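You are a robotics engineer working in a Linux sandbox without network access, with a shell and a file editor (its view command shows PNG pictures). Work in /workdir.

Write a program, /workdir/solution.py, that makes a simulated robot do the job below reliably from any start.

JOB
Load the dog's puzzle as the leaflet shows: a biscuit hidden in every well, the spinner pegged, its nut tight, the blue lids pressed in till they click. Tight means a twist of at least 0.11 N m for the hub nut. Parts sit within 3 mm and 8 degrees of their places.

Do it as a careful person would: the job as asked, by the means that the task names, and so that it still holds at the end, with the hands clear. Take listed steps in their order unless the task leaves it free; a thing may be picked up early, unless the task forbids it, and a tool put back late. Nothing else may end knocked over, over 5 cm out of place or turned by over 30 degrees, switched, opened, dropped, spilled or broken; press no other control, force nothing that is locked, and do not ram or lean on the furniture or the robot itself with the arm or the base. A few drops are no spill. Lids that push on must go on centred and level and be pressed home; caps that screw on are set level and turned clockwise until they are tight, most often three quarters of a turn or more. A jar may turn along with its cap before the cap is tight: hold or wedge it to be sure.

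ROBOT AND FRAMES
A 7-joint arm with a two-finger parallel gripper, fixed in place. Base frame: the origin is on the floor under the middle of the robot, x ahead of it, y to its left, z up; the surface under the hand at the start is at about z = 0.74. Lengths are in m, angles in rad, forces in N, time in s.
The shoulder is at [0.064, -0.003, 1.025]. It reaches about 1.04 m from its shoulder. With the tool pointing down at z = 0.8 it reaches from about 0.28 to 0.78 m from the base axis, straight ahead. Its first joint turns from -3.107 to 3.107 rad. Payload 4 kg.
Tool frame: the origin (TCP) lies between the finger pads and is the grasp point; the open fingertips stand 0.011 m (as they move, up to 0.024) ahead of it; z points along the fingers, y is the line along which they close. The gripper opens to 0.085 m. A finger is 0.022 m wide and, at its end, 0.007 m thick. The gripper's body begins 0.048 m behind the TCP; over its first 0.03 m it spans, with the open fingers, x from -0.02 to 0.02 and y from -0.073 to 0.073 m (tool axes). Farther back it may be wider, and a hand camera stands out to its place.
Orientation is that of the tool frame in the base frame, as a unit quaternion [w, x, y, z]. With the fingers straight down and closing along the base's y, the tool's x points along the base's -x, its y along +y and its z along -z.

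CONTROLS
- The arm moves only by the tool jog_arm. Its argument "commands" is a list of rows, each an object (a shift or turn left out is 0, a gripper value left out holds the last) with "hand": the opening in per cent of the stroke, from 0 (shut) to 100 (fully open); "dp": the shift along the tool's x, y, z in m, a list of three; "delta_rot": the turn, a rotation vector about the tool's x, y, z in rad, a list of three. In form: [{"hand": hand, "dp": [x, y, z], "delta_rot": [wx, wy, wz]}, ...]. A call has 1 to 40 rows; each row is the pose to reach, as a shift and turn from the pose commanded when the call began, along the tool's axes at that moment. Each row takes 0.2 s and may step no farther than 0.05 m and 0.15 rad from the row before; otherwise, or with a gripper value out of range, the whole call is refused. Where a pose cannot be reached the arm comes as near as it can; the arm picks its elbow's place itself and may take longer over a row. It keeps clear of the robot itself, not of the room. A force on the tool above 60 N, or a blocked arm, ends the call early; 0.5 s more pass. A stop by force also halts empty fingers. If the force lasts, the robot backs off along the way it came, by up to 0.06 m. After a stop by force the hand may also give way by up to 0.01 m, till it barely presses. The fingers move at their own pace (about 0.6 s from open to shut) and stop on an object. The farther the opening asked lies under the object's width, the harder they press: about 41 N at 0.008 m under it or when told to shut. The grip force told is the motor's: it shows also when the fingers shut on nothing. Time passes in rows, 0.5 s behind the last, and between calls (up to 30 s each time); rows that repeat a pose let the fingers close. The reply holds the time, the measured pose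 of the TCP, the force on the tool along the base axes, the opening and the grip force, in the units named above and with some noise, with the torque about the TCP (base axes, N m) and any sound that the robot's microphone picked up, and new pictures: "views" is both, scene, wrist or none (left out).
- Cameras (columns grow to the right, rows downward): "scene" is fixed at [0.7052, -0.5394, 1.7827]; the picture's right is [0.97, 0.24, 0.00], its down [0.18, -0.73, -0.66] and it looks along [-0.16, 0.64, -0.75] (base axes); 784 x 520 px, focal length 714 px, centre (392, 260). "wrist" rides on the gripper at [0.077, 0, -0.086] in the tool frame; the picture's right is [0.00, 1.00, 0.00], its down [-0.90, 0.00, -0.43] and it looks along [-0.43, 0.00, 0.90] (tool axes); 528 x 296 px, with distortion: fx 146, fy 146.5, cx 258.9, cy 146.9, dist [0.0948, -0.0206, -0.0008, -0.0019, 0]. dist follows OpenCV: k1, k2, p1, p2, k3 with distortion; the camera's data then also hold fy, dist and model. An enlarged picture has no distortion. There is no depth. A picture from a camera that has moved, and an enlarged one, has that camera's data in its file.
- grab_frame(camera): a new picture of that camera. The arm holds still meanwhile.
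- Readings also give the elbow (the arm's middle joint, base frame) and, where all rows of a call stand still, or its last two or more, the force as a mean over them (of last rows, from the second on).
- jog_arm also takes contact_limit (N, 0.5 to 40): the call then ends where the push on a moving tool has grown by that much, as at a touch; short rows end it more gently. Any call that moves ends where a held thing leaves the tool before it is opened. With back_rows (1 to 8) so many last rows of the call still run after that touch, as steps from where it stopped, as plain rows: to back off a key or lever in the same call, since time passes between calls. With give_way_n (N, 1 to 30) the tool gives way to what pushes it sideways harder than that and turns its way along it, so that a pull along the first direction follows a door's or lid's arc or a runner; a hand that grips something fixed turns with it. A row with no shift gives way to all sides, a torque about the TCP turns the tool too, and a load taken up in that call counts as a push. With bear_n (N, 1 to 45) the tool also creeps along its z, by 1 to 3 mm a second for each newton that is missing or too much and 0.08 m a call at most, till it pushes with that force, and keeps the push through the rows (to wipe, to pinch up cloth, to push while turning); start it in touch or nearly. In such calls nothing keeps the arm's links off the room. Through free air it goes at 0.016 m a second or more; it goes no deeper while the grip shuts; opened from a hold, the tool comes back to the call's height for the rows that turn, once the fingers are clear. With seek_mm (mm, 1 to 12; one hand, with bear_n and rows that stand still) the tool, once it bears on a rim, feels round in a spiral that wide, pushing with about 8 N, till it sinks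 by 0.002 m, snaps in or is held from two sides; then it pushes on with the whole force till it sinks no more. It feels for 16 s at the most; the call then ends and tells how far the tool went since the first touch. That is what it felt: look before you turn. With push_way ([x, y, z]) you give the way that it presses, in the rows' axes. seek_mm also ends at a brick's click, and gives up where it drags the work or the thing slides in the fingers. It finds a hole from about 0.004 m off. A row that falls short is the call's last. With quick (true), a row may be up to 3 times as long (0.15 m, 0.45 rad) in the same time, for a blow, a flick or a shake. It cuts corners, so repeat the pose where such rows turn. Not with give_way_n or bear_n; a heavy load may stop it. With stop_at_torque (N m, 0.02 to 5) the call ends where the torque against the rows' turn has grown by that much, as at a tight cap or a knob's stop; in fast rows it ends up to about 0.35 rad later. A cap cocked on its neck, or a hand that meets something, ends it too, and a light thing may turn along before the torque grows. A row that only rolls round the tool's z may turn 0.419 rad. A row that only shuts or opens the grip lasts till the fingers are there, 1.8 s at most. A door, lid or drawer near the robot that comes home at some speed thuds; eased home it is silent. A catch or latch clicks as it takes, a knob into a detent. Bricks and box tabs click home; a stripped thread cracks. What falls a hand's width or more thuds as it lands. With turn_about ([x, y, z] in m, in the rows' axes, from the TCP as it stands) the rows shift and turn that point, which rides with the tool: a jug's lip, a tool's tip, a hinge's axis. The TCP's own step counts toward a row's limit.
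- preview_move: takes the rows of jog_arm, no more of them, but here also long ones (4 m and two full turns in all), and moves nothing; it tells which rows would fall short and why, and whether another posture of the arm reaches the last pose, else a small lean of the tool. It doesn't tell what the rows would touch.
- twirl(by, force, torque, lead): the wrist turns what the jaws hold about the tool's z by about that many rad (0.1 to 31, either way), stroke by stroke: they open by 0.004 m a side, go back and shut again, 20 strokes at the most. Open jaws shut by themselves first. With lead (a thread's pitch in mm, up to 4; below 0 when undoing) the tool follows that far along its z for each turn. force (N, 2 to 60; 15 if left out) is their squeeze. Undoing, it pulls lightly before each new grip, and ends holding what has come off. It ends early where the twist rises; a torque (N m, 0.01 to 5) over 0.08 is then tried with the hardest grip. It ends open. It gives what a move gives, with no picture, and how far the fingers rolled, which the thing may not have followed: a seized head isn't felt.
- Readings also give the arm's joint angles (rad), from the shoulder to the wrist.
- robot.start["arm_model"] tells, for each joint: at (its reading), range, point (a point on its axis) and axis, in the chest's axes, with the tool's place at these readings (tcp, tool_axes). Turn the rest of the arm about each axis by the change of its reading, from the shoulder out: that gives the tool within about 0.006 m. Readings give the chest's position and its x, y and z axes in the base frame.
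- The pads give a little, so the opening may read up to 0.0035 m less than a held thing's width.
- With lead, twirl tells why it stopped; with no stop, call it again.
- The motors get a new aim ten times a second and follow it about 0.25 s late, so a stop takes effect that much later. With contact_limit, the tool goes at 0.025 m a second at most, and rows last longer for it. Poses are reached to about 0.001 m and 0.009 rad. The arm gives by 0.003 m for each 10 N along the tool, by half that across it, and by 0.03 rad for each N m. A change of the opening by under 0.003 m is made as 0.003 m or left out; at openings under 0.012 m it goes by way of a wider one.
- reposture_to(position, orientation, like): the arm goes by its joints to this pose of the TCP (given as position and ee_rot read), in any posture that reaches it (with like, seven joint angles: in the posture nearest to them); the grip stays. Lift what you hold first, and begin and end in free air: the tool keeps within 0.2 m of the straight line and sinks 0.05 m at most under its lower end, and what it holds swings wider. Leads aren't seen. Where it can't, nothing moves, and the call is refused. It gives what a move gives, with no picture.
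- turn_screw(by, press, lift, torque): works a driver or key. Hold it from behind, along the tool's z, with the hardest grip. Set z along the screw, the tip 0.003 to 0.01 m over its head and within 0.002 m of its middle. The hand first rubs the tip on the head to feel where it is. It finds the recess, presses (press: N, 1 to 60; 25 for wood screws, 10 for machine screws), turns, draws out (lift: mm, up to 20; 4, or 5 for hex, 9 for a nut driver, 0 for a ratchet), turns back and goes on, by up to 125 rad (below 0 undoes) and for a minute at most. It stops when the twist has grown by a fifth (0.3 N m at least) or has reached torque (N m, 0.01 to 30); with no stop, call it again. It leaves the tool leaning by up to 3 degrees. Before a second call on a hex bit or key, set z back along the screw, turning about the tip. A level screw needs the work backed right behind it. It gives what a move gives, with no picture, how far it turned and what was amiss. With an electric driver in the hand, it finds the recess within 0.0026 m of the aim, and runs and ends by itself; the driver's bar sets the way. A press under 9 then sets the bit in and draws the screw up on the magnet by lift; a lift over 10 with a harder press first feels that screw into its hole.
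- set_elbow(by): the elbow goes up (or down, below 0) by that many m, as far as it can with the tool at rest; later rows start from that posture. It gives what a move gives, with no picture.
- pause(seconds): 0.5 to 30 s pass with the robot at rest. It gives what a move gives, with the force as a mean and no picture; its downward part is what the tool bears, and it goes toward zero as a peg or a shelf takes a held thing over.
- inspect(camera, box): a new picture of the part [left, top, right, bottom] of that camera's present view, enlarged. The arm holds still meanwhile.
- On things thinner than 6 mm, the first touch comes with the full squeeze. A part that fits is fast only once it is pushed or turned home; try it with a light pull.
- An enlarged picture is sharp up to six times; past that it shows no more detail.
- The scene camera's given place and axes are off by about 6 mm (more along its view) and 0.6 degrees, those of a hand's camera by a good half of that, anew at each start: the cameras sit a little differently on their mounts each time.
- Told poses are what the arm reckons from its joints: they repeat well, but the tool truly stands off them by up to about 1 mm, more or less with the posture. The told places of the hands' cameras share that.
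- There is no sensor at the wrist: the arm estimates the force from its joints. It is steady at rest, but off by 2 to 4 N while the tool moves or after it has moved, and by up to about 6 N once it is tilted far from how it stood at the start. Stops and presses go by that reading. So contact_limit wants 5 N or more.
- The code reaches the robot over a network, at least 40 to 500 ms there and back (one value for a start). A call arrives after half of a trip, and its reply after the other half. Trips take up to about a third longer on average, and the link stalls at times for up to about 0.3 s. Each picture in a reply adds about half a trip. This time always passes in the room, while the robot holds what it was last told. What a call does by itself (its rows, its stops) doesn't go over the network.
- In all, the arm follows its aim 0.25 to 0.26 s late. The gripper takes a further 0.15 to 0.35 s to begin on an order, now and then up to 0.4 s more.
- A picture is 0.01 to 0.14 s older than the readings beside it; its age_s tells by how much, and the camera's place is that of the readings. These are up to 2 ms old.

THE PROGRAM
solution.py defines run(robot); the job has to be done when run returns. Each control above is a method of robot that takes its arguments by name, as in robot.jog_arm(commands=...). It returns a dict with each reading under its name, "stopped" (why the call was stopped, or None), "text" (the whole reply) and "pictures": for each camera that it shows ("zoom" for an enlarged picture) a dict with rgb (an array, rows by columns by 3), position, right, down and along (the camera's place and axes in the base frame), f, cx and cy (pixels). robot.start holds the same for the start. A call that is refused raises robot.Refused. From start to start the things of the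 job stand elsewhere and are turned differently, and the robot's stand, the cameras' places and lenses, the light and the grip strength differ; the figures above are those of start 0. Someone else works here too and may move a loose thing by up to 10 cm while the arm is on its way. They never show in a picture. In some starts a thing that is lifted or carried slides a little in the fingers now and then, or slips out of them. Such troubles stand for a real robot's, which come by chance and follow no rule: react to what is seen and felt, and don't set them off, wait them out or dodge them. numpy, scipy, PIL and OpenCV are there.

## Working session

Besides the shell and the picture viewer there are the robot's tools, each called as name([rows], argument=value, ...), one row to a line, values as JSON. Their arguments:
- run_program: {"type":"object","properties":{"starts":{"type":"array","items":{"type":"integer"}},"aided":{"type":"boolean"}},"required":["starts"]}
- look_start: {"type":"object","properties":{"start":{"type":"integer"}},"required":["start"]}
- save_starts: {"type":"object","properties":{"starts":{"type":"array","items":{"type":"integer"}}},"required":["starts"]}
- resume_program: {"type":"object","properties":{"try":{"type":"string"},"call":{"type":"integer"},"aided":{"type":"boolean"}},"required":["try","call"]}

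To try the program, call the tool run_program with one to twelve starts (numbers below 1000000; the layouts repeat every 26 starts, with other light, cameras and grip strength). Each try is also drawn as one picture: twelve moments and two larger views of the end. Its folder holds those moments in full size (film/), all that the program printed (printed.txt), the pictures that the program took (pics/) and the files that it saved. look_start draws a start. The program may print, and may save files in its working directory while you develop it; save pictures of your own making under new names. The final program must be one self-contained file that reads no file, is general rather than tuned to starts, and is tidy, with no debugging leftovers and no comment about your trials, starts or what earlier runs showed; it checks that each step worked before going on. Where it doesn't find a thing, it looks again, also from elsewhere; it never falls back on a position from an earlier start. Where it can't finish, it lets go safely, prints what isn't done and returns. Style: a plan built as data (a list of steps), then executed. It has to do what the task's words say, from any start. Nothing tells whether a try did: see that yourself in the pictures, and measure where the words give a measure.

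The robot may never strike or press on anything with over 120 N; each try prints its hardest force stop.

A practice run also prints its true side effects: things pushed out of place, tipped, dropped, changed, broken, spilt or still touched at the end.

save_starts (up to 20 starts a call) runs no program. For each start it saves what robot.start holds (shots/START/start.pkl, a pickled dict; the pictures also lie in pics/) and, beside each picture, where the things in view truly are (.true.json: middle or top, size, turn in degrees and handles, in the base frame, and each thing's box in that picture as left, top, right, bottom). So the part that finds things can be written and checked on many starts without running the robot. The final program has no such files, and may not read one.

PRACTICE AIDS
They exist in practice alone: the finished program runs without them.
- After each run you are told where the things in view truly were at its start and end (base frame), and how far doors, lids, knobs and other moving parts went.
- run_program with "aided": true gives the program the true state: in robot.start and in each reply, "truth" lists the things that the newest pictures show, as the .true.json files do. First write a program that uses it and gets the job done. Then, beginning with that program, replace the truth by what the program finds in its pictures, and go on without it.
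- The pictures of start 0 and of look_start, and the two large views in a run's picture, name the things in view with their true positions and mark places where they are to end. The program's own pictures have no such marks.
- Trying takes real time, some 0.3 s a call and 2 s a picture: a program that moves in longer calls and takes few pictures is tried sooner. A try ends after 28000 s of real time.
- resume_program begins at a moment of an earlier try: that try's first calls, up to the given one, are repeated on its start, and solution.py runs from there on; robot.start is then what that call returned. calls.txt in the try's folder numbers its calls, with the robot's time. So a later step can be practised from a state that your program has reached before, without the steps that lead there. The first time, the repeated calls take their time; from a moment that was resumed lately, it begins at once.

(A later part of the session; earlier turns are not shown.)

```bash
cd /workdir && cat src/35_find*
```

```text
# -------------------------------------------------------------------------------------------------- finding parts

BAKED = (1, 0.8, -1)                # the tint that tells a biscuit's top from wood
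WHITE = np.array([0.08, 0.06])      # the colour of white in the room's light
PROPPED = (0.75, 1.15, 1.9, 2.3, 2.7)       # tilts to try for a part that is propped up by something
# For the parts whose seats have their outline: a tint that is higher on them than on wood, and a radius on them in mm.
FILLINGS = {BISCUIT: ((1, 0, -1), 5), SLIDER: ((-1, 2, -1), 17.5), LID: ((-0.2, 0, 0.2), 15.5)}


def above(solids, z):
    """What of these convex pieces can hide something at height z."""
    return [np.maximum(solid, (-np.inf, -np.inf, z)) for solid in solids]


def spot_parts(kind, views, grid, level, covered_by):
    """Spots that stand out all round as such a part would, the clearest first."""
    total, count = np.zeros((2, grid.size, grid.size))
    face = level + kind.face
    ring = (kind.radius + (2 if kind is BISCUIT else 4) * MM) / grid.cell * np.array([heading(a)[1::-1] for a in np.arange(12) * np.pi / 6])
    disc = cv2.getStructuringElement(cv2.MORPH_ELLIPSE, (2 * int(0.8 * kind.radius / grid.cell) + 1,) * 2)
    for view in views:
        top = grid.warp(view, view.channel(BAKED) if kind is BISCUIT else view.likeness(kind), face, None)
        seen = ndimage.minimum_filter(grid.seen(view, face), int(min(1.5 * kind.radius, 0.03) / grid.cell))
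        seen &= grid.seen(view, face, above(covered_by, face))
        around = np.sort([np.roll(top, tuple(step), (0, 1)) for step in ring.round().astype(int)], axis=0)
        total += seen * (cv2.filter2D(top, -1, disc / disc.sum()) - around[-6:-2].mean(axis=0))
        count += seen
    score = total / np.maximum(count + 0.5, 1)
    peaks = (score == ndimage.maximum_filter(score, int(2.5 * kind.radius / grid.cell))) & (score > kind.contrast)
    return grid.xy[peaks][np.argsort(-score[peaks])]


def resting(kind, xy, level, tilt=0.0, towards=0.0, twist=0.0):
    """A part that rests on a level with its middle over xy, tipped towards a direction."""
    frame = spin(towards) @ pitch(tilt) @ spin(twist)
    middle = apply(frame, UP * kind.height / 2)
    lowest = apply(frame, np.vstack(kind.solids))[:, 2].min()
    return Part(kind, shifted(frame, (xy[0] - middle[0], xy[1] - middle[1], level - lowest)))


def showing(views, part, covered_by):
    """Those of the views that show this part free of the hand, the picture's border and these pieces."""
    middle = part.middle()
    corners = block((-1, 1), (-1, 1), [0]) * min(0.7 * part.kind.radius, 13 * MM) + middle
    return [view for view in views if sample(view.hidden(), view.project(corners), 1).max() == 0
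            and sample(view.cover(above(covered_by, middle[2])), view.project(middle[None]), 1).max() == 0]


def has_colour(part, views, floor=0.0):
    """Whether the pictures show the part's colour, paler or deeper, where it is taken to be and above a floor."""
    logs = np.vstack([view.log[view.cover(above(part.solids(), floor)) > view.hidden()] for view in views])
    shades = WHITE + np.linspace(0.75, 2, 11)[:, None] * (part.kind.colour - WHITE)
    return len(logs) > 0 and norm(np.median(-np.diff(logs), axis=0) - shades, axis=1).min() < 0.2


def fills_seat(part, view, board):
    """Whether an upright part in the board stands out from the wood beside it all round, as an empty seat does not."""
    if part.kind not in FILLINGS:
        return True
    tint, radius = FILLINGS[part.kind]
    image = np.where(view.hidden(), np.nan, view.channel(tint))
    rings = (apply(part.pose, lathe((radius, part.kind.face / MM))), apply(level_at(part.pose, board[2, 3]), lathe((29, 0))))
    face, wood = (sample(image, view.project(ring)) for ring in rings)
    return np.nanpercentile(face, 20) > np.nanmedian(wood) + 0.08


def clearest(parts):
    return max(parts, key=lambda part: part.share)


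def refit(guess, views, slack, sink, tip, matcher=part_matcher):
    """Fits a part that may lie off the guess by about slack sideways, sink in height and tip in its tilt."""
    kind = guess.kind
    turn = 0.3 if kind.sides or not guess.upright() else 1e-4
    frame, shares = fit_pose([matcher(view, kind) for view in views], guess.pose, (slack, slack, sink, tip, tip, turn),
                             np.r_[np.geomspace(1.3 * slack, 1 * MM, 4), 0.8 * MM], pose(guess.middle()))
    return Part(kind, frame, shares.mean())


def turns_of(part, views):
    """The turns of a part about its own axis that are worth a fit: for the spinner, that which shows its holes."""
    kind = part.kind
    if kind is not SPINNER:
        yaws = np.arange(0, 2 * np.pi / kind.sides, 0.4) if kind.sides else [0]
        return [Part(kind, part.pose @ spin(yaw)) for yaw in yaws]
    holes = np.vstack([rim[:, :3] - rim[:, 3:] * inward for rim in kind.rims[:2] for inward in (3 * MM, 6 * MM)])
    frames = [part.pose @ spin(yaw) for yaw in np.arange(0, 2 * np.pi, 0.04)]
    points, paleness = np.array([apply(frame, holes) for frame in frames]), 0
    for view in views:
        green = sample(np.where(view.hidden(), np.nan, view.channel(kind.tint)), view.project(points))
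        if np.isfinite(green).any():
            paleness += np.nansum(np.nanmedian(green) - green, axis=1)
    return [Part(kind, frames[np.argmax(paleness)])]


def likeliest(guesses, views, count):
    """The few guesses whose outlines stand out best, each shifted to where it does."""
    kind, placed = guesses[0].kind, []
    shifts = np.array([(x, y, 0) for x in range(-24, 25, 3) for y in range(-24, 25, 3)]) * MM
    images = [np.where(view.hidden(), np.nan, view.likeness(kind)) for view in views]
    for guess in guesses:
        scores = 0
        for view, image in zip(views, images):
            points, _, inward = (column[::3] for column in outline_samples(view, guess.pose, kind.solids))
            pixels = view.project(apply(guess.pose, points) + shifts[:, None])
            step = 2.5 * MM * view.scale(guess.middle()) * inward
            rise = (sample(image, pixels + step) - sample(image, pixels - step)) / kind.contrast
            scores += np.nan_to_num(np.tanh(rise / 2)).mean(axis=1)
        placed.append((scores.max(), guess.moved(pose(shifts[scores.argmax()]))))
    return [guess for _, guess in sorted(placed, key=lambda found: -found[0])[:count]]


def fit_upright(kind, views, xy, level):
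    guess = resting(kind, xy, level)
    sink = 4 * MM if kind is BISCUIT else 1 * MM
    if kind is SPINNER:
        guess = refit(guess, views, 12 * MM, sink, 0.002)
    elif kind is not BISCUIT:
        guess = likeliest(turns_of(guess, views), views, 1)[0]
    return clearest(refit(turned, views, 5 * MM, sink, 0.002) for turned in turns_of(guess, views))


def fit_lying(kind, views, xy, level, tilts, tip):
    guesses = [resting(kind, xy, level, tilt, way) for tilt in tilts for way in np.arange(24) * np.pi / 12]
    return [refit(guess, views, 3 * MM, 1 * MM, tip) for guess in likeliest(guesses, views, 8)]


def fit_resting(kind, views, xy, level):
    """Fits a part near xy on a level, whether it stands, leans on something or lies."""
    flat = fit_upright(kind, views, xy, level)
    if kind is NUT:
        over = clearest(refit(resting(kind, xy, level, np.pi, way), views, 5 * MM, 1 * MM, 0.002) for way in (0, 0.35, 0.7))
        flat = max(flat, over, key=lambda part: part.share - 50 * abs(part.bottom() - level) + 0.02 * part.upright())
    if flat.share > 0.8:
        return flat
    ways = np.arange(10) * np.pi / 5
    leaning = [resting(kind, xy, level, tilt, way, yaw_of(flat.pose) - way) for way in ways
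               for tilt in {BISCUIT: [0.4], SPINNER: [0.25, 0.55]}.get(kind, [0.25])]
    fits = [refit(guess, views, 6 * MM, 3 * MM, 0.25) for guess in leaning]
    if kind is BISCUIT:
        fits += [refit(resting(kind, xy, level, np.pi / 2, way), views, 6 * MM, 1 * MM, 0.01) for way in ways]
    elif kind.tilts:
        fits += fit_lying(kind, views, xy, level, kind.tilts, 0.03)
        best = clearest(fits).share
        if best < 0.8 and kind is not NUT:
            fits += [fit for fit in fit_lying(kind, views, xy, level, PROPPED, 0.2) if fit.share > max(0.65, best + 0.12)]
    tipped = refit(clearest(fits), views, 2 * MM, 1 * MM, 0.03)
    if kind is BISCUIT and tilt_of(tipped.pose) > np.pi / 2:
        tipped.pose = tipped.pose @ pose(kind.height * UP, (np.pi, 0, 0))
    return tipped if tipped.share > flat.share + 0.08 and -3 * MM < tipped.bottom() - level < 9 * MM else flat


def find_parts(kind, views, grid, level, covered_by, tipped):
    """Parts of this kind that the pictures show on a level; with tipped, also those that don't stand upright."""
    found = []
    for rank, xy in enumerate(spot_parts(kind, views, grid, level, covered_by)[:40 if kind is BISCUIT else 12]):
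        guess = resting(kind, xy, level)
        near = showing(views, guess, covered_by)
        if near and (kind is PEG or has_colour(guess, near)):
            part = (fit_resting if tipped and rank < 12 else fit_upright)(kind, near, xy, level)
            if part.share > (0.42 if part.upright() else 0.55) and has_colour(part, near):
                found.append(part)
    return found


def fit_held(guess, view, slide, tip):
    """Fits a part given in the tool's frame, which may have slid along the pads and tipped between them."""
    kind = guess.kind
    axes = view.carrier @ pose(apply(guess.pose, guess.handle.waist * UP))
    frame, shares = fit_pose([part_matcher(view, kind)], view.carrier @ guess.pose,
                             (max(slide, 1 * MM), 1 * MM, slide, 0.003, tip, 0.05 if kind.sides else 1e-4),
                             np.geomspace(max(slide, 2 * MM), 0.8 * MM, 5), axes)
    return Part(kind, inv(view.carrier) @ frame, shares[0], guess.handle)


def find_slide(held, view):
    """The part in the fingers, however it has slid or tipped there."""
    waist = pose(apply(held.pose, held.handle.waist * UP))
    found = fit_held(held, view, 3 * MM, 0.05)
    if found.share > 0.8:
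        return found
    other = clearest(fit_held(held.moved(waist @ pose((x * MM, 0, z * MM), (0, tip, 0)) @ inv(waist)), view, 4 * MM, 0.15)
                     for x, z in ((0, 0), (0, 6), (-5, 3), (5, 3)) for tip in (0, -0.3, 0.3))
    return other if other.share > found.share + 0.08 else found
```

```bash
cd /workdir && cat src/36_room* src/40_arm*
```

```text
# ------------------------------------------------------------------------------------------------------ obstacles

REDNESS, LIGHTNESS = (1, -1, 0), (0.4, 0.4, 0.2)


def outside(*beyond):
    """The distance from a body, given how far a point lies beyond each of its bounds; below zero inside."""
    return norm(np.clip(beyond, 0, None), axis=0) + np.max(beyond, axis=0).clip(None, 0)


@dataclass
class Slab:
    """A wall, or a card that leans back. Its frame stands in the middle of its foot, with x pointing out of it."""
    foot: np.ndarray
    half_length: float
    slope: float

    def distances(self, points):
        x, y, z = apply(inv(self.foot), points).T
        ahead, beside = x * np.sin(self.slope) + z * np.cos(self.slope), abs(y) - self.half_length
        return outside(ahead, beside)

    def solid(self):
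        back, top = -0.3 * np.cos(self.slope), 0.3 * np.sin(self.slope)
        return apply(self.foot, [(x, y, z) for x, z in ((0, 0), (back, top)) for y in (-self.half_length, self.half_length)])


def slope_of(views, foot, half_length):
    """The slope at which the pictures agree on what is printed behind a foot line; upright where they never do."""
    along, up = np.meshgrid(np.arange(-half_length, half_length, 3 * MM), np.arange(0.02, 0.17, 3 * MM))
    lights = [np.where(view.hidden(), np.nan, view.channel(LIGHTNESS)) for view in views]
    best = (0.45, np.pi / 2)
    for slope in np.radians(np.arange(40, 85, 1.5)):
        points = apply(foot, np.stack([-up * np.cos(slope), along, up * np.sin(slope)], axis=-1))
        faces = [sample(light, view.project(points)) for view, light in zip(views, lights)]
        faces = [face - ndimage.gaussian_filter(face, 3, truncate=2) for face in faces]
        pairs = np.hstack([np.array([a.ravel(), b.ravel()]) for a, b in combinations(faces, 2)])
        pairs = pairs[:, np.isfinite(pairs).all(axis=0)]
        if pairs.shape[1] > 500 and pairs.std() > 0.04:
            best = max(best, (np.corrcoef(pairs)[0, 1], slope))
    return best[1]


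def find_slabs(views, board):
    """Walls and cards, from the long straight lines at which the table gives way to something pale in all pictures."""
    table = board[2, 3] - BOARD_THICKNESS
    grid = Grid(board[:3, 3], 0.66, 3 * MM)
    tops = [[np.where(grid.seen(view, table, [board_solid(board)]), grid.warp(view, view.channel(tint), table), np.nan)
             .astype(np.float32) for tint in (REDNESS, LIGHTNESS)] for view in views]
    middle = (grid.size - 1) / 2
    lines = []
    for degrees in np.arange(0, 360):
        turn = cv2.getRotationMatrix2D((middle, middle), float(degrees), 1)
        steps = []
        for top in tops:
            red, light = (cv2.warpAffine(image, turn, image.shape, flags=cv2.INTER_NEAREST, borderValue=np.nan) for image in top)
            steps.append(np.minimum(np.roll(red, -2, 1) - np.roll(red, 2, 1), np.roll(light, 5, 1) - np.roll(light, -5, 1) + 0.05))
        step = np.nan_to_num(np.fmin.reduce(steps)).clip(0, 0.2)[:, :int(middle)]
        step[:, :6] = 0
        column = step.sum(axis=0).argmax()
        rows = ndimage.binary_closing(ndimage.binary_opening(step[:, column] > 0.07, np.ones(4)), np.ones(25))
        runs, count = ndimage.label(rows)
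        if count:
            run = np.flatnonzero(runs == np.bincount(runs)[1:].argmax() + 1)
            offset = (np.array([column, run.mean(), middle]) - middle) * grid.cell
            foot = pose([*board[:2, 3], table], (0, 0, np.radians(degrees))) @ pose(offset)
            lines.append((step[run, column].sum(), foot, len(run) * grid.cell / 2))
    slabs = []
    for _, foot, half_length in sorted(lines, key=lambda found: -found[0]):
        if half_length > 0.13 and all(slab.distances(foot[None, :3, 3])[0] > 0.03 for slab in slabs):
            slope = slope_of(views, foot, half_length)
            slabs.append(Slab(foot, half_length + (0.015 if slope < np.pi / 2 else 0.2), slope))
    return slabs


def find_jars(views, board):
    """Open jars as (x, y, radius, top), from their pale rims, which line up in the pictures at the right height."""
    table = board[2, 3] - BOARD_THICKNESS
    grid = Grid(board[:3, 3], 0.66, 3 * MM)
    distance = np.hypot(*np.mgrid[-15:16, -15:16]) * grid.cell
    on, off = (np.exp(-((abs(distance - 0.024) - away) / 0.003) ** 2) for away in (0, 0.009))
    ring = on / on.sum() - off / off.sum()
    levels = table + np.arange(0.08, 0.15, 0.004)
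    scores = []
    for level in levels:
        ridges = [cv2.morphologyEx(grid.warp(view, view.channel((-0.3, 0, 1)), level, None), cv2.MORPH_TOPHAT, np.ones((5, 5)))
                  .clip(0, 0.15) * grid.seen(view, level) for view in views]
        scores.append(np.sort([cv2.filter2D(ridge, -1, ring) for ridge in ridges], axis=0)[-2])
    best, level = np.max(scores, axis=0), levels[np.argmax(scores, axis=0)]
    peaks = (best == ndimage.maximum_filter(best, 31)) & (best > 0.05)
    return [(x, y, 0.036, top + 0.005) for (x, y), top in zip(grid.xy[peaks], level[peaks])]


# ------------------------------------------------------------------------------------------------------------ arm

SHOULDER = np.array([0.06, 0.0, 1.025])
UPPER_ARM, FOREARM, HAND_LENGTH = 0.4208, 0.3143, 0.3095
STROKE = 0.085
JOINT_LOWS = np.array([-3.0, -2.1, -3.0, 0.15, -3.0, 0.2, -2.85])
JOINT_HIGHS = np.array([3.0, 2.1, 3.0, 2.45, 3.0, 1.98, 2.85])
CAMERA_MOUNT = pose((0.0768, 0, -0.0863)) @ pitch(-0.4448) @ spin(np.pi / 2)


def azimuth(place):
    return np.arctan2(place[1] - SHOULDER[1], place[0] - SHOULDER[0])


def radius_of(place):
    return norm(place[:2] - SHOULDER[:2])


def joints_for(tool):
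    """The joint angles for this pose of the tool, with the elbow up."""
    wrist = tool[:3, 3] - HAND_LENGTH * tool[:3, 2] - SHOULDER
    bend = np.clip((wrist @ wrist - UPPER_ARM ** 2 - FOREARM ** 2) / (2 * UPPER_ARM * FOREARM), -1, 1)
    base, elbow = np.arctan2(wrist[1], wrist[0]), np.arccos(bend)
    lift = np.arctan2(norm(wrist[:2]), wrist[2]) - np.arctan2(FOREARM * np.sin(elbow), UPPER_ARM + FOREARM * bend)
    hand = (spin(base) @ pitch(lift + elbow)).T @ tool
    return np.array([base, lift, 0, elbow, -np.arctan2(hand[1, 2], hand[0, 2]), tilt_of(hand), np.arctan2(hand[2, 1], hand[2, 0])])


def posture(tool):
    """The like, or None if the pose is out of reach."""
    joints = joints_for(tool)
    return joints if (joints > JOINT_LOWS).all() and (joints < JOINT_HIGHS).all() else None


def tool_at(joints):
    frame = pose(SHOULDER, (0, 0, joints[0]))
    for (bend, twist), length in zip(joints[1:].reshape(3, 2), (UPPER_ARM, FOREARM, HAND_LENGTH)):
        frame = frame @ pitch(bend) @ pose(length * UP, -twist * UP)
    return frame @ spin(np.pi)


def sweep(start, end):
    """The tool's poses on the way from one posture to another."""
    count = int(np.ceil(abs(end - start) @ (40, 40, 20, 30, 15, 15, 9))) + 1
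    return [tool_at(start + (end - start) * share) for share in np.arange(1, count + 1) / count]


def line(start, end, step, turn_step=0.12):
    """Poses on the straight way from start to end, without the start."""
    way = inv(start) @ end
    turn = turn_of(way)
    count = int(np.ceil(max(norm(way[:3, 3]) / step, norm(turn) / turn_step, 1)))
    return [start @ pose(way[:3, 3] * share, turn * share) for share in np.arange(1, count + 1) / count]


class Arm:
    """The robot's controls in terms of poses. It keeps the pose last commanded (aim) and the one read (tool)."""

    def __init__(self, robot):
        self.robot = robot
        self.lens = robot.start['pictures']['wrist']
        self.mount = Mount(CAMERA_MOUNT)
        self.clicks = 0
        self.note(robot.start)
        self.aim = self.tool

    def note(self, reply):
        w, x, y, z = reply['ee_rot']
        self.tool = pose(reply['position'], Rotation.from_quat([x, y, z, w]).as_rotvec())
        self.joints = np.array(reply['joint angles'])
        self.gap = reply['finger_gap']
        self.force = np.array(reply['force'])
        self.text = reply['text']
        self.stopped = reply['stopped'] or ('out of reach' if 'out of reach' in self.text else None)
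        self.clicks += any(line.startswith('heard') and ('snap' in line or 'click' in line) for line in self.text.splitlines())

    def jog(self, poses, gap=None, **options):
        """Runs through these poses; returns whether it got to the end."""
        for first in range(0, len(poses), 40):
            steps = [inv(self.aim) @ p for p in poses[first:first + 40]]
            rows = [{'dp': step[:3, 3].tolist(), 'delta_rot': turn_of(step).tolist()} for step in steps]
            if gap is not None:
                rows = [{**row, 'hand': float(np.clip(100 * gap / STROKE, 0, 100))} for row in rows]
            self.note(self.robot.jog_arm(commands=rows, **options))
            self.aim = self.tool if self.stopped else self.aim @ steps[-1]
            if self.stopped:
                return False
        return True

    def move(self, target, step=0.02, gap=None, **options):
        return self.jog(line(self.aim, target, step) + [target] * 2, gap, **options)

    def bear(self, force, poses=()):
        """Goes down till it pushes with this force, and runs through the poses while it does."""
        self.jog([*poses] or [self.aim] * 2, bear_n=force, push_way=(-self.aim[2, :3]).tolist())
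        self.aim = shifted(self.aim, UP * (self.tool - self.aim)[2, 3])

    def open_to(self, gap):
        self.jog([self.aim] * 3, gap)

    def swing(self, joints):
        """Goes to a posture by the joints, or else along the way that the tool takes then. Returns whether it got there."""
        target = tool_at(joints)
        x, y, z, w = Rotation.from_matrix(target[:3, :3]).as_quat()
        try:
            self.note(self.robot.reposture_to(position=target[:3, 3].tolist(), orientation=[w, x, y, z], like=joints.tolist()))
        except self.robot.Refused:
            return self.jog(sweep(joints_for(self.aim), joints))
        self.aim = self.tool if self.stopped else target
        return not self.stopped

    def twirl(self, **options):
        self.note(self.robot.twirl(**options))
        self.aim = self.tool

    def rest(self, seconds=0.5):
        self.note(self.robot.pause(seconds=seconds))

    def look(self, points=None, most_zoom=5.0):
        """An enlarged picture of the hand's camera that takes in these points, or all that it sees."""
        size = np.array(self.lens['rgb'].shape[1::-1], float)
        middle, zoom = size / 2, 1.0
        if points is not None:
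            seen = apply(inv(self.tool @ self.mount.frame), points)
            rays = np.c_[np.clip(seen[:, :2] / np.maximum(seen[:, 2:], 0.01), -1.6, 1.6), np.ones(len(seen))]
            lens = np.array([[self.lens['f'], 0, self.lens['cx']], [0, self.lens['fy'], self.lens['cy']], [0, 0, 1]])
            pixels = cv2.projectPoints(rays, np.zeros(3), np.zeros(3), lens, np.asarray(self.lens['dist']))[0][:, 0]
            low, high = pixels.min(axis=0).clip(0, size), pixels.max(axis=0).clip(0, size)
            middle, zoom = (low + high) / 2, np.clip((size / (high - low + 1)).min(), 1, most_zoom)
        half = size / zoom / 2
        middle = middle.clip(half, size - half)
        box = np.r_[middle - half, middle + half].round().astype(int).tolist()
        picture = self.robot.inspect(camera='wrist', box=box)['pictures']['zoom']
        carrier = told_camera(picture) @ inv(CAMERA_MOUNT)
        carrier[:3, 3] = self.tool[:3, 3]
        return View(picture, self.mount, carrier, [apply(carrier, solid) for solid in hand_solids(self.gap)])
```

```bash
cd /workdir && cat src/45_plan*
```

```text
# ------------------------------------------------------------------------------------------------- ways and grips

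TRAVEL = 0.085          # how high over the table parts are carried: above all that the board may hold
PLAY = 6 * MM           # between each open finger and the part
BODY_RADIUS = 0.17      # of the robot's own base, with a margin
LEANS = np.r_[0, np.arange(-0.75, -0.1, 0.15), np.arange(0.15, 1.0, 0.1)]
YAWS = np.arange(36) * np.pi / 18


class Room:
    """What is known to stand on the table."""

    def __init__(self, board):
        middle = board[:3, 3]
        outward = heading(azimuth(middle))
        self.board = board
        self.place = board if board[:3, 1] @ outward > 0 else board @ spin(np.pi)       # y points away from the robot
        self.home = middle - max(0.12, radius_of(middle) - 0.5) * outward + 0.297 * UP  # in free air
        self.near_edge = -np.inf    # in the frame of that place; nothing nearer to the robot is on the table
        self.slabs, self.jars, self.loose = [], [], []
        self.bumps = []     # places at which the arm was stopped on its way
        self.ruled_out = []     # parts that a close look did not confirm
        self.seated = {}    # for each seat, the part in it, in the board's frame
        self.free = []      # spots from which parts were taken, each with a cost for the doubt that it is flat

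    @property
    def table(self):
        return self.board[2, 3] - BOARD_THICKNESS

    def at_home(self, joints):
        """The tool's pose at the place in free air, with the wrist rolled much as in this posture."""
        return tool_pose(self.home, azimuth(self.home) + np.clip(joints[6], -2.7, 2.7))

    def parts_in_board(self):
        return [part.moved(self.board) for part in self.seated.values()]

    def on_board(self, part):
        return (abs(apply(inv(self.board), part.middle())[:2]) < BOARD_HALF).all()

    def doubts(self, part):
        return sum(part.is_at(other) for other in self.ruled_out)

    def across(self, part):
        return apply(inv(self.place), part.middle())[1]

    def in_bounds(self, part):
        return self.across(part) > self.near_edge and radius_of(part.middle()) > BODY_RADIUS + 0.1

    def level_under(self, part):
        """The height of what a part stands on: the table's or the board's if it is near that."""
        levels = np.array([self.table, self.board[2, 3]])
        level = levels[abs(levels - part.bottom()).argmin()]
        return level if abs(level - part.bottom()) < 3 * MM else max(part.bottom(), self.table)

    def big_solids(self):
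        jars = [lathe((r / MM, self.table / MM), (r / MM, top / MM)) + (x, y, 0) for x, y, r, top in self.jars]
        return [board_solid(self.board)] + [slab.solid() for slab in self.slabs] + jars

    def posts(self, without):
        """Upright cylinders (x, y, radius, top) round the robot's base, the jars, the stud and the parts, with a margin."""
        solids = [apply(self.board, STUD_SOLID)]
        for part in [part for part in self.loose if not self.on_board(part)] + self.parts_in_board():
            if without is None or not part.is_at(without):
                solids += part.solids()
        posts = [(*SHOULDER[:2], BODY_RADIUS, SHOULDER[2])] + [(x, y, 8 * MM, z + 8 * MM) for x, y, z in self.bumps]
        posts += [(x, y, radius + 8 * MM, top + 8 * MM) for x, y, radius, top in self.jars]
        for solid in solids:
            middle = solid.mean(axis=0)[:2]
            posts.append((*middle, norm(solid[:, :2] - middle, axis=1).max() + 2 * MM, solid[:, 2].max() + 2 * MM))
        return posts

    @staticmethod
    def margin(slab, part):
        """How far to keep from a wall or card: a part that lies closer to it shows that there is room."""
        return min(8 * MM, slab.distances(np.vstack(part.solids())).min()) if part else 8 * MM

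    def clearance(self, tools, balls, without=None, floor=0.0):
        """For each pose of the tool, how far the balls that it carries keep from everything and from a floor."""
        points = np.concatenate([apply(tool, balls[:, :3]) for tool in tools])
        radii = np.tile(balls[:, 3], len(tools))
        x, y, z = apply(inv(self.board), points).T
        distances = [outside(abs(x) - BOARD_HALF[0], abs(y) - BOARD_HALF[1], z) - 2 * MM]
        distances += [slab.distances(points) - self.margin(slab, without) for slab in self.slabs]
        distances += [outside(norm(points[:, :2] - (x, y), axis=1) - radius, points[:, 2] - top)
                      for x, y, radius, top in self.posts(without)]
        distances.append(points[:, 2] - self.table - np.where(radii > 0.02, max(floor, 0.02), floor or -1))
        return (np.min(distances, axis=0) - radii).reshape(len(tools), -1).min(axis=1)

    def rise(self, frame):
        """The way straight up that takes a part from this pose to the height for travel."""
        return UP * max(self.table + TRAVEL - frame[2, 3], 0.015)

    def costs(self, tools, gap, rise, without=None):
        """How awkward it is to work at each of these poses and to rise from it; infinite where it can't be done."""
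        clearance = self.clearance(tools, hand_balls(gap), without)
        costs = np.where(clearance < 0, np.inf, (1 - clearance.clip(0, 0.012) / 0.012) ** 2)
        for index in np.flatnonzero(clearance >= 0):
            costs[index] += strain(tools[index], rise)
        return costs


def strain(tool, rise):
    """How awkward this pose and the way up from it are for the arm."""
    low, high = posture(tool), posture(shifted(tool, rise))
    if low is None or high is None or abs(low - high).max() > 1:
        return np.inf
    lean = np.pi - tilt_of(tool)
    return 3 * lean ** 2 + 4 * max(0, 0.7 - high[3]) ** 2 + 0.02 * low[6] ** 2 + max(0, abs(low[6]) - 2.3) ** 2


def lean_on(hold):
    """How far the fingers lean against the axis of a part that they hold like this."""
    return np.pi - tilt_of(hold)


def grip_at(part, yaw, lean, floor=0.0):
    """The tool's pose for gripping a part: the low corners of the pads reach down as far as is safe."""
    spot = apply(part.pose, part.handle.waist * UP)
    lowest = part.bottom() + (7 if part.kind is BISCUIT and not part.upright() else 3) * MM
    spot[2] = max(spot[2] - part.handle.reach, lowest, floor + 2.1 * MM)
    across = -7 * MM * np.clip(lean / 0.35, -1, 1)
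    spot[2] += (11 * MM - abs(across)) * abs(np.sin(lean))
    return tool_pose(spot, yaw, lean) @ pose((-across, 0, -fingertip(part.handle.width)))


def grip_yaws(part):
    """The directions in which the pads lie flat on the part."""
    if np.sin(tilt_of(part.pose)) < 0.13:
        return YAWS
    return np.arctan2(part.pose[1, 2], part.pose[0, 2]) + np.array([0, np.pi, -0.2, 0.2, np.pi - 0.2, np.pi + 0.2])


def best_seating(room, held, seat):
    """The cost and the tool's pose of the best way to bring a held part to a seat."""
    kind = held.kind
    if lean_on(held.pose) > kind.most_lean or (kind is NUT and norm(held.pose[:2, 3]) > 2 * MM):
        return np.inf, None
    yaws = np.arange(4) * np.pi / 2 if kind is SLIDER else YAWS
    tips = (0, -0.3, 0.3) if kind is BISCUIT else (0,)
    about = pose(held.middle())
    tools = [seat @ spin(yaw) @ inv(held.pose) @ about @ pitch(tip) @ inv(about) for tip in tips for yaw in yaws]
    costs = room.costs(tools, held.handle.width + PLAY, room.rise(seat)) + np.repeat(np.abs(tips) * 5, len(yaws))
    if kind is SPINNER:
        costs[1:] += 1.5
    return costs.min(), tools[costs.argmin()]


def best_grip(room, part, seat=None, leans=LEANS):
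    """The cost and the tool's pose of the best grip on a part that is to go to a seat, if need be by way of a new grip.

    After each failure with this part another side is preferred.
    """
    floor = room.board[2, 3] if room.on_board(part) else room.table
    tools = [grip_at(part, yaw, lean, floor) for lean in leans for yaw in grip_yaws(part)]
    costs = room.costs(tools, part.handle.width + 2 * PLAY, room.rise(part.pose), part)
    if room.doubts(part):
        costs += [2 - 2 * np.cos(hand_yaw(tool) - 2.4 * len(room.ruled_out)) for tool in tools]
    best, known = (np.inf, None), {}
    for index in np.argsort(costs):
        if costs[index] >= best[0]:
            break
        held = part.moved(inv(tools[index]))
        alike = index if part.kind in (SPINNER, SLIDER) else tuple(held.pose[:3, 2].round(2))
        if alike not in known:
            known[alike] = 0 if seat is None else min(best_seating(room, held, seat)[0], 8 + 8 * lean_on(held.pose) ** 2)
        cost = costs[index] + known[alike] + 10 * abs(held.pose[1, 2])
        if cost < best[0]:
            best = (cost, tools[index])
    return best


def best_rest(room, held):
    """The tool's pose that stands a held part on a free spot as upright as can be, where it is easy to grip again."""
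    balls, best = np.vstack([hand_balls(held.handle.width + PLAY), held_balls(held)]), (np.inf, None)
    for spot, doubt in room.free:
        turns = [tool_pose((0, 0, 0), yaw, lean) for lean in LEANS for yaw in YAWS[::3]]
        parts = [held.moved(turn) for turn in turns]
        tools = [shifted(turn, spot - (*part.middle()[:2], part.bottom())) for turn, part in zip(turns, parts)]
        costs = room.costs(tools, held.handle.width + PLAY, room.rise(pose(spot))) + doubt
        costs += [tilt_of(part.pose) * 20 + abs(part.pose[:3, 2] @ heading(azimuth(spot))) * 2 for part in parts]
        costs += 3 * min(best_grip(room, resting(held.kind, spot, spot[2]), leans=[0])[0], 3)
        costs[[lowest_of(tool, balls) < spot[2] - 2.5 * MM for tool in tools]] = np.inf
        costs[room.clearance(tools, held_balls(held)) < 0] = np.inf
        if costs.min() < best[0]:
            best = (costs.min(), tools[costs.argmin()])
    return best[1]


def touch_at(spot, yaw, lean):
    """The tool's pose that has the lowest edge of the shut fingers on a spot, or the middle of their tips."""
    return tool_pose(spot, yaw, lean) @ pose((np.sign(lean) * 11 * MM, 0, -fingertip(0)))


def best_stroke(room, part, strokes, lift=0.0):
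    """The easiest of these strokes on a part, each a pose of the shut fingers and a way from there."""
    costs = sum(room.costs([shifted(tool, share * way + lift * UP) for tool, way in strokes], 0, room.rise(part.pose), part)
                for share in (0, 1))
    if costs.min() == np.inf:
        raise Trouble(f'the {part.kind.name} is out of reach')
    return strokes[costs.argmin()]


def best_drag(room, part):
    """The stroke that drags a part by its top into the open, or else towards the robot."""
    corners = np.vstack(part.solids())
    top = corners[corners[:, 2] > corners[:, 2].max() - 1 * MM].mean(axis=0)
    ways = 0.03 * np.array([heading(yaw) for yaw in YAWS])
    openness = room.clearance([pose(way) for way in ways], held_balls(part), part).clip(None, 0.025)
    way = ways[np.argmax(openness - 0.1 * ways @ heading(azimuth(top)))]
    rolls = tilt_of(part.pose) > 1.3 and abs(part.pose[:3, 2] @ way) < 0.02     # then it lags behind the fingers
    spot = top + way / (-6 if rolls else 6)
    return best_stroke(room, part, [(touch_at(spot, yaw, lean), way) for yaw in YAWS for lean in LEANS])


def best_push(room, biscuit, sunk):
    """The stroke that pushes a biscuit over that stands on edge in a well. Only a leaning finger gets into a sunk one."""
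    spot = np.r_[biscuit.middle()[:2], room.board[2, 3] + (-5 if sunk else 3) * MM]
    for off in (0, 0.4, 0.8):
        ways = np.arctan2(biscuit.pose[1, 2], biscuit.pose[0, 2]) + np.array([off, -off, np.pi + off, np.pi - off])
        strokes = [(touch_at(spot - 9.5 * MM * heading(way), way + np.pi * (lean > 0), lean), 16 * MM * heading(way))
                   for way in ways for lean in np.array([-1, 1]) * (0.55 if sunk else 0.05)]
        with suppress(Trouble):
            return best_stroke(room, biscuit, strokes, 10 * MM if sunk else 0)
    raise Trouble('the biscuit is out of reach')


def held_balls(held):
    """Balls that cover a part in the hand."""
    if held is None:
        return np.zeros((0, 4))
    points = np.vstack([solid[::4] for solid in held.solids()])
    return np.c_[points, np.full(len(points), 2 * MM)]


def lowest_of(tool, balls):
    return (apply(tool, balls[:, :3])[:, 2] - balls[:, 3]).min()


def find_way(room, start, goal, balls):
    """Postures that lead from one pose of the tool to another clear of everything, as low as that can be done."""
    ends = [joints_for(start), posture(goal)]
    if ends[1] is None:
        raise Trouble('the place is out of reach')
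    nodes = list(ends)
    for tool, joints in zip((start, goal), ends):
        inward = -heading(azimuth(tool[:3, 3]))
        nodes += [posture(shifted(tool, rise * UP + back * inward))
                  for rise, back in ((0.04, 0), (0.04, 0.03), (0.11, 0.03), (0.11, 0.12), (0.2, 0.1))]
        nodes.append(posture(room.at_home(joints)))
    nodes = [node for node in nodes if node is not None]
    floor = TRAVEL - 0.015
    least = min(4 * MM, room.clearance([start, goal], balls, floor=floor).min() - 1 * MM)
    lengths = np.array([[0.3 + norm((a - b) * (1, 1, 1, 1, 0.4, 0.4, 0.2)) for a in nodes] for b in nodes])
    while True:
        totals, before = dijkstra(lengths, indices=0, return_predecessors=True)
        if not np.isfinite(totals[1]):
            raise Trouble('there is no clear way')
        way = [1]
        while way[0]:
            way.insert(0, before[way[0]])
        legs = [sweep(nodes[a], nodes[b]) for a, b in zip(way, way[1:])]
        blocked = [index for index, leg in enumerate(legs) if room.clearance(leg, balls, floor=floor).min() < least]
        if not blocked:
            return [nodes[index] for index in way[1:]]
        for index in blocked:
            lengths[way[index], way[index + 1]] = np.inf


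def vantage(room, point, height, yaws, lean, aside=0.0):
    """A pose in free air that has the hand's camera this high over a point and so far aside, or near to that."""
    options = []
    for share in np.arange(0, 1.01, 0.1):
        place = np.r_[(1 - share) * point[:2] + share * room.home[:2], point[2] + height]
        for yaw in yaws:
            tool = tool_pose(place, yaw, lean)
            options.append((share, shifted(tool, place + aside * heading(yaw) - (tool @ CAMERA_MOUNT)[:3, 3])))
    shares, tools = zip(*options)
    costs = room.costs(tools, STROKE, 0 * UP) + 3 * np.array(shares)
    if costs.min() == np.inf:
        raise Trouble('there is no room to look from')
    return tools[costs.argmin()]
```

```bash
cd /workdir && sed -n 1,340p src/50_job*
```

```text
# ------------------------------------------------------------------------------------------------------------ job

# The hand's turn, its height over the board and its lean.
CALIBRATION = ((2.6, 0.16, 0), (1.4, 0.11, 0), (0, 0.13, 0), (0, 0.12, 0.35), (-1.4, 0.11, 0), (-2.6, 0.16, 0))
# The camera's places (along the table, across it), its height, the hand's turns to choose from, and its lean.
SURVEYS = ((((-0.17, -0.24), (0, -0.16), (0.17, -0.24)), 0.43, (0,), 0.45),
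           (((0.26, -0.06), (0, -0.12), (-0.26, -0.06)), 0.36, (-2.4, 2.4, np.pi), 0.25),
           (((-0.27, -0.14), (0, -0.25), (0.27, -0.14)), 0.36, (0,), 0.45))
# Where a part may come to lie on the board: the place along it, the level, and how far round there.
BOARD_LEVELS = ((0, 0, 0.16), (0.065, -0.008, 0.08), (-0.072, 0.01, 0.056))
TOUCH = 7               # N; the least push that the arm tells from its own noise
DIP = 1.3               # mm; a part that gets this much lower than on the rim has gone in
GIVE = 0.3 * MM         # how far the arm gives for each newton
NUT_TORQUE = 0.18       # N m; well over the 0.11 that counts as tight


@dataclass(frozen=True, eq=False)
class Seat:
    """Where a part belongs, in the board's frame and in mm."""
    kind: Kind
    spot: tuple
    level: float            # of its underside when it is home
    entry: float            # of its underside where it meets the rim
    let_go: float           # of its underside, at the most, when it is in
    play: float = 0.5       # how far it may be off sideways and still go in
    run_in: float = 0.0     # where along the board it is put in, to be slid home from there

    def pose(self, level=None):
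        return pose(np.array([*self.spot, self.level if level is None else level]) * MM)


class Job:
    """The things that the steps of the plan do."""

    def __init__(self, robot):
        self.arm = Arm(robot)
        self.room = None
        self.held = None            # the part in the fingers, in the tool's frame
        self.grip_gap = 0.0         # the opening at which the fingers last closed; 0 once they have let go
        self.missing = []           # parts that have moved, fallen or toppled from there and are to be looked for
        self.strays = set()         # the kinds of which a part has been lost, and may lie anyhow or in a seat
        self.clicks_before = {}     # for each lid's seat, how many clicks had been heard when its turn came
        self.surveys = 0

    # Moving

    def balls(self):
        return np.vstack([hand_balls(self.arm.gap), held_balls(self.held)])

    def travel(self, goal, gap=None):
        arm = self.arm
        if gap is not None and abs(gap - arm.gap) > 3 * MM:
            arm.open_to(gap)
        if not np.allclose(goal, arm.aim, atol=1 * MM):
            for joints in find_way(self.room, arm.aim, goal, self.balls()):
                came_from = joints_for(arm.aim)
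                if not arm.swing(joints):
                    self.check_hold()
                    why = arm.stopped
                    self.room.bumps.append(arm.tool[:3, 3])
                    arm.swing(came_from)
                    raise Trouble(f'the arm stopped on its way: {why}')
            arm.rest()
        self.check_hold()

    def rise(self):
        """Straight up to the height for travel."""
        arm = self.arm
        wanting = self.room.table + TRAVEL - lowest_of(arm.aim, self.balls())
        if wanting > 5 * MM:
            arm.move(shifted(arm.aim, UP * wanting), 8 * MM)

    def lower(self, target, start):
        """Straight down onto target: briskly to start above it, then by touch. Returns whether nothing was met."""
        arm = self.arm
        if not arm.move(shifted(target, start * UP), 4 * MM, contact_limit=2 * TOUCH):
            return False
        return arm.move(shifted(target, (arm.aim - arm.tool)[:3, 3] * (1, 1, 0)), 1 * MM, contact_limit=TOUCH)

    def travel_over(self, part, grip):
        self.travel(shifted(grip, self.room.rise(part.pose)), part.handle.width + 2 * PLAY)

    def go_over(self, point, yaws=YAWS[::3], aside=0.0):
        """Takes the hand's camera over a point for a close look."""
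        self.travel(vantage(self.room, np.r_[point[:2], self.room.table], 0.23, yaws, 0.15, aside))

    # Finding the board and the obstacles

    def covers(self):
        """The parts that may hide something of the board."""
        parts = [part for part in self.room.parts_in_board() if part.kind is not BISCUIT]
        parts += [self.held.moved(self.arm.tool)] if self.held else []
        return [solid for part in parts for solid in part.solids()]

    def look_at_board(self, board):
        return self.arm.look(apply(board, block((-0.155, 0.155), (-0.09, 0.09), [0])))

    def fit_board(self, guess):
        matcher = board_matcher(self.look_at_board(guess), self.covers())
        board, shares = fit_pose([matcher], guess, (0.005, 0.005, 1e-5, 1e-5, 1e-5, 0.05), np.array([4, 2, 1, 1]) * MM)
        return board if shares[0] > 0.6 else None

    def follow_board(self):
        """Measures where the board is now, from here or else from above. Returns whether all is as expected."""
        room, before = self.room, self.room.board
        board = self.fit_board(before)
        if board is not None:
            room.board = board
            return apart(board, before) < 3 * MM
        for roll in (0, 1.5, -1.5):
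            self.travel(vantage(room, before[:3, 3] - 0.05 * room.place[:3, 1], 0.27, [azimuth(before[:3, 3]) + roll], 0.4))
            found, _ = search_board(self.arm.look(), before[2, 3], before[:3, 3], 0.3)
            room.board = level_at(found, before[2, 3])
            board = self.fit_board(room.board)
            room.board = before if board is None else board
            if board is not None:
                return False
        raise Trouble('the board is not to be seen')

    def find_board(self):
        """Finds the board in the scene camera's picture and takes the hand to its near side."""
        arm = self.arm
        picture = arm.robot.grab_frame(camera='scene')['pictures']['scene']
        board, share = search_board(View(picture, Mount(told_camera(picture))), BOARD_TOP, (0.3, 0), 0.85)
        if share < 0.3:
            raise Trouble('the board is not to be seen')
        self.room = Room(level_at(board, BOARD_TOP))
        home = self.room.home
        raised = shifted(arm.aim, UP * max(0, home[2] - arm.aim[2, 3]))
        arm.jog(line(arm.aim, raised, 0.03) + line(raised, shifted(raised, home - raised[:3, 3]), 0.04), 0)
        arm.swing(joints_for(self.room.at_home(arm.joints)))

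    def fit_camera(self, views):
        """Fits the camera's place on the hand and the board's pose to pictures of the board."""
        room, self.arm.mount.frame = self.room, CAMERA_MOUNT
        guess, _ = search_board(views[3], BOARD_TOP, room.board[:3, 3], 0.28)
        board, shares = fit_mount(views, level_at(guess, BOARD_TOP))
        if shares.min() < 0.7:
            raise Trouble('the pictures of the board do not agree')
        room.board = level_at(board, board[2, 3])

    def measure_room(self):
        """Looks at the board from all round to get to know the camera, and from high up to find the obstacles too."""
        room, close, wide = self.room, [], []
        middle = room.board[:3, 3]
        place = SHOULDER + heading(azimuth(middle)) * min(radius_of(middle) - 0.07, 0.62)
        side = np.copysign(1, self.arm.joints[6])
        for roll, height, lean in CALIBRATION:
            self.travel(tool_pose([*place[:2], middle[2] + height], azimuth(middle) + side * roll, lean))
            close.append(self.look_at_board(room.board))
        self.fit_camera(close)
        for spot in ((0.16, -0.09), (0, -0.05), (-0.16, -0.09)):
            self.travel(vantage(room, apply(room.place, (*spot, 0)), 0.39, [yaw_of(room.place) + np.pi / 2], 0.45), 0)
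            close.append(self.look_at_board(room.board))
            wide.append(self.arm.look())
        self.fit_camera(close)
        room.slabs, room.jars = find_slabs(wide, room.board), find_jars(wide, room.board)

    # Finding the parts

    def least_share(self, part):
        """How well a part has to fit to count as seen.

        A biscuit is faint on the table, a well looks rather like one, and the end of a lying nut mirrors the table.
        """
        if part.kind is BISCUIT:
            return 0.68 if self.room.on_board(part) else 0.45
        return 0.5 if part.kind is NUT and not part.upright() else 0.6

    def note_loose(self, parts):
        room = self.room
        for part in sorted(parts, key=lambda part: -part.share):
            known = any(part.is_at(other) for other in room.loose + room.parts_in_board())
            if room.in_bounds(part) and not known and (part.share > 0.75 or not room.doubts(part)):
                room.loose.append(part)

    def search_table(self, kind, views, grid, tipped):
        self.note_loose(find_parts(kind, views, grid, self.room.table, self.room.big_solids() + self.covers(), tipped))

    def search_board_top(self, kind):
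        """Looks from three places for a part that has fallen on the board, other than down into a well."""
        room, views, parts = self.room, [], []
        for along in (-0.11, 0.11, 0):
            self.travel(vantage(room, apply(room.place, (along, -0.09, 0)), 0.25, [yaw_of(room.place) + np.pi / 2], 0.4), 0)
            views.append(self.look_at_board(room.board))
        self.follow_board()
        for x, level, half in BOARD_LEVELS:
            middle = apply(room.board, (x, 0, level))
            parts += [part for part in find_parts(kind, views, Grid(middle, half + kind.radius + 0.01, 2 * MM), middle[2], [], True)
                      if room.on_board(part) and norm((part.middle() - middle)[:2]) < half]
        self.note_loose([part for part in parts if part.share > 0.6 and part.middle()[2] > room.board[2, 3] - 3 * MM])

    def survey(self, kinds=KINDS):
        """Looks the table over, each time from other places."""
        arm, room = self.arm, self.room
        spots, height, turns, lean = SURVEYS[self.surveys % len(SURVEYS)]
        yaws = yaw_of(room.place) + np.pi / 2 + np.array(turns)
        tiles = []
        for spot in spots:
            self.travel(vantage(room, apply(room.place, (*spot, -BOARD_THICKNESS)), height, yaws, lean), 0)
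            for u, v in ((-1, -1), (-1, 1), (1, -1), (1, 1)):
                rays = [(-0.04 * u, -0.04 * v - 0.35, 1), (1.08 * u, 0.6 * v - 0.35, 1)]
                tiles.append(arm.look(apply(arm.tool @ CAMERA_MOUNT, rays)))
        for kind in kinds:
            self.search_table(kind, tiles, Grid(room.place[:3, 3], 0.56, 2 * MM), self.surveys > 0)
            if kind in self.strays:
                self.search_board_top(kind)
        self.surveys += 1
        if self.surveys == 1:
            room.near_edge = min([room.across(part) for part in room.loose if part.share > 0.6], default=-np.inf) - 0.1

    def search_near(self, lost):
        """Looks from two sides for a part near where it was last known."""
        room, point, views = self.room, np.r_[lost.middle()[:2], self.room.table], []
        for side in (1, -1):
            yaws = azimuth(point) + side * np.array([0.8, 1.4, 2.0])
            self.travel(vantage(room, point, 0.3, yaws, 0.15, 0.08), 0)
            views.append(self.arm.look(point + block((-0.16, 0.16), (-0.16, 0.16), [0])))
        if lost.kind in self.strays and apart(lost.pose, room.board) < 0.3:
            self.search_board_top(lost.kind)
        self.search_table(lost.kind, views, Grid(point, 0.22, 2 * MM), True)

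    def choose(self, kind, seat):
        """The loose part of this kind that is surest and easiest to bring to the seat, but first one on the board."""
        room = self.room
        while self.missing:
            self.search_near(self.missing.pop())
        if not any(part.kind is kind and room.doubts(part) < 2 for part in room.loose):
            self.survey([kind])
        parts = [part for part in room.loose if part.kind is kind]
        if not parts:
            room.ruled_out.clear()
            raise Trouble(f'no {kind.name} is to be seen')
        return min(parts, key=lambda part: min(best_grip(room, part, seat)[0], 30) + 60 * max(0, 0.75 - part.share)
                   + 20 * room.doubts(part) - 30 * room.on_board(part))

    def lose(self, part, why):
        """Gives up a part as fallen near there."""
        self.missing.append(part)
        self.strays.add(part.kind)
        raise Trouble(f'the {part.kind.name} {why}')

    def rule_out(self, part, why):
        """Strikes a loose part off the list. It may have been moved, so it is looked for anew if it had been seen well."""
        self.room.loose.remove(part)
        if part.share > 0.55 and not self.room.doubts(part):
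            self.missing.append(part)
        self.room.ruled_out.append(part)
        raise Trouble(f'the {part.kind.name} {why}')

    def look_at(self, part):
        """A picture of a loose part, in which the neighbours that stand in front of it are masked."""
        view = self.arm.look(part.surroundings(0.02))
        eye = view.camera()[:3, 3]
        neighbours = [other for other in self.room.loose if other.share > 0.6 and 0.025 < norm(other.middle() - part.middle()) < 0.1
                      and norm(other.middle() - eye) < norm(part.middle() - eye)]
        view.blind = view.hidden([solid for other in neighbours for solid in other.solids()])
        return view

    def adopt(self, part, found, views):
        """Puts a close measurement in the place of what was known of a loose part, if it shows that part."""
        newest, least = refit(found, views[-1:], 1 * MM, 0.1 * MM, 0.002), self.least_share(found)
        if self.room.doubts(part) and part.share > 0.7:      # it has been seen well there a second time
            least *= 0.8
        if found.share < least or newest.share < 0.85 * least or not has_colour(found, views[-1:]):
            self.rule_out(part, 'is not where it was seen')
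        part.pose, part.share, part.handle = found.pose, found.share, found.handle

    def examine(self, part, seat):
        """Measures a loose part from above the way it is likely to be gripped; from a second side too if in doubt."""
        arm, room, kind = self.arm, self.room, part.kind
        grip = best_grip(room, part, seat)[1]
        if grip is None:
            self.go_over(part.middle())
        else:
            self.travel_over(part, grip)
        xy, level = part.middle()[:2], room.level_under(part)
        views = [self.look_at(part)]
        found = fit_resting(kind, views, xy, level)
        if found.share > 0.35 and (found.share < 0.7 or not found.upright() or kind in self.strays):
            self.go_over(found.middle(), hand_yaw(arm.aim) + np.array([-2, -1.5, -1, 1, 1.5, 2]), 0.07)
            views.append(self.look_at(found))
            found = fit_resting(kind, views, found.middle()[:2], level)
        self.adopt(part, found, views)
        return views

    def settle(self, part, views):
        """Fits a loose part closely, with a preference for the level of what it stands on."""
        if not part.upright():
            return refit(part, views, 2 * MM, 1 * MM, 0.1)
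        guess = part.moved(pose(UP * (self.room.level_under(part) - part.bottom())))
        return refit(guess, views, 2 * MM, 0.3 * MM, 0.002)

    # Gripping and carrying

    def close_on(self, part, grip):
        """Goes down round a part and grips it. Returns whether that has worked."""
        arm, width = self.arm, part.handle.width
        if not self.lower(grip, 6 * MM):
            if arm.tool[2, 3] > grip[2, 3] + 5 * MM:
                return False
            arm.move(shifted(arm.aim, 1.5 * MM * UP))
        arm.open_to(width - (5 if part.kind is BISCUIT else 8) * MM)
        self.grip_gap = arm.gap
        return abs(arm.gap - width + 0.5 * MM) < 3 * MM

    def drag_free(self, part):
        """Drags a part away from what keeps the fingers from getting round it; then it is to be looked for."""
        arm = self.arm
        self.room.loose.remove(part)
        self.room.ruled_out.append(part)
        tool, way = best_drag(self.room, part)
        self.travel(shifted(tool, self.room.rise(part.pose)), 0)
        self.lower(shifted(tool, -1 * MM * UP), 7 * MM)
        arm.bear(6, [arm.aim] * 2 + line(arm.aim, shifted(arm.aim, way), 2 * MM))
        self.lose(part, 'was dragged away from where it could not be gripped')

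    def pick(self, part, seat):
        arm, room, kind = self.arm, self.room, part.kind
        views = self.examine(part, seat)
        grip = best_grip(room, part, seat)[1]
        if grip is None:
            self.drag_free(part)
        self.travel_over(part, grip)
        top = np.vstack(part.solids())[:, 2].max()
        near = shifted(grip, UP * (top + 8 * MM - lowest_of(grip, self.balls())))
        if not arm.move(near, 5 * MM, contact_limit=2 * TOUCH):
            raise Trouble(f'something is in the way over the {kind.name}')
        before = part.middle()
        views.append(self.look_at(part))
        self.adopt(part, self.settle(part, views), views)
        if not self.close_on(part, shifted(grip, part.middle() - before)):
            self.rule_out(part, 'did not get between the fingers')
        view = arm.look(part.surroundings())
        found = self.settle(part, [view])
        self.held = (found if found.share > 0.7 else part).moved(inv(view.carrier))
        room.loose.remove(part)
        flat = part.upright() and abs(part.bottom() - room.table) < 2 * MM
        if not room.on_board(part):
            room.free.append((np.r_[part.middle()[:2], part.bottom()], 0 if flat else 5))
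```

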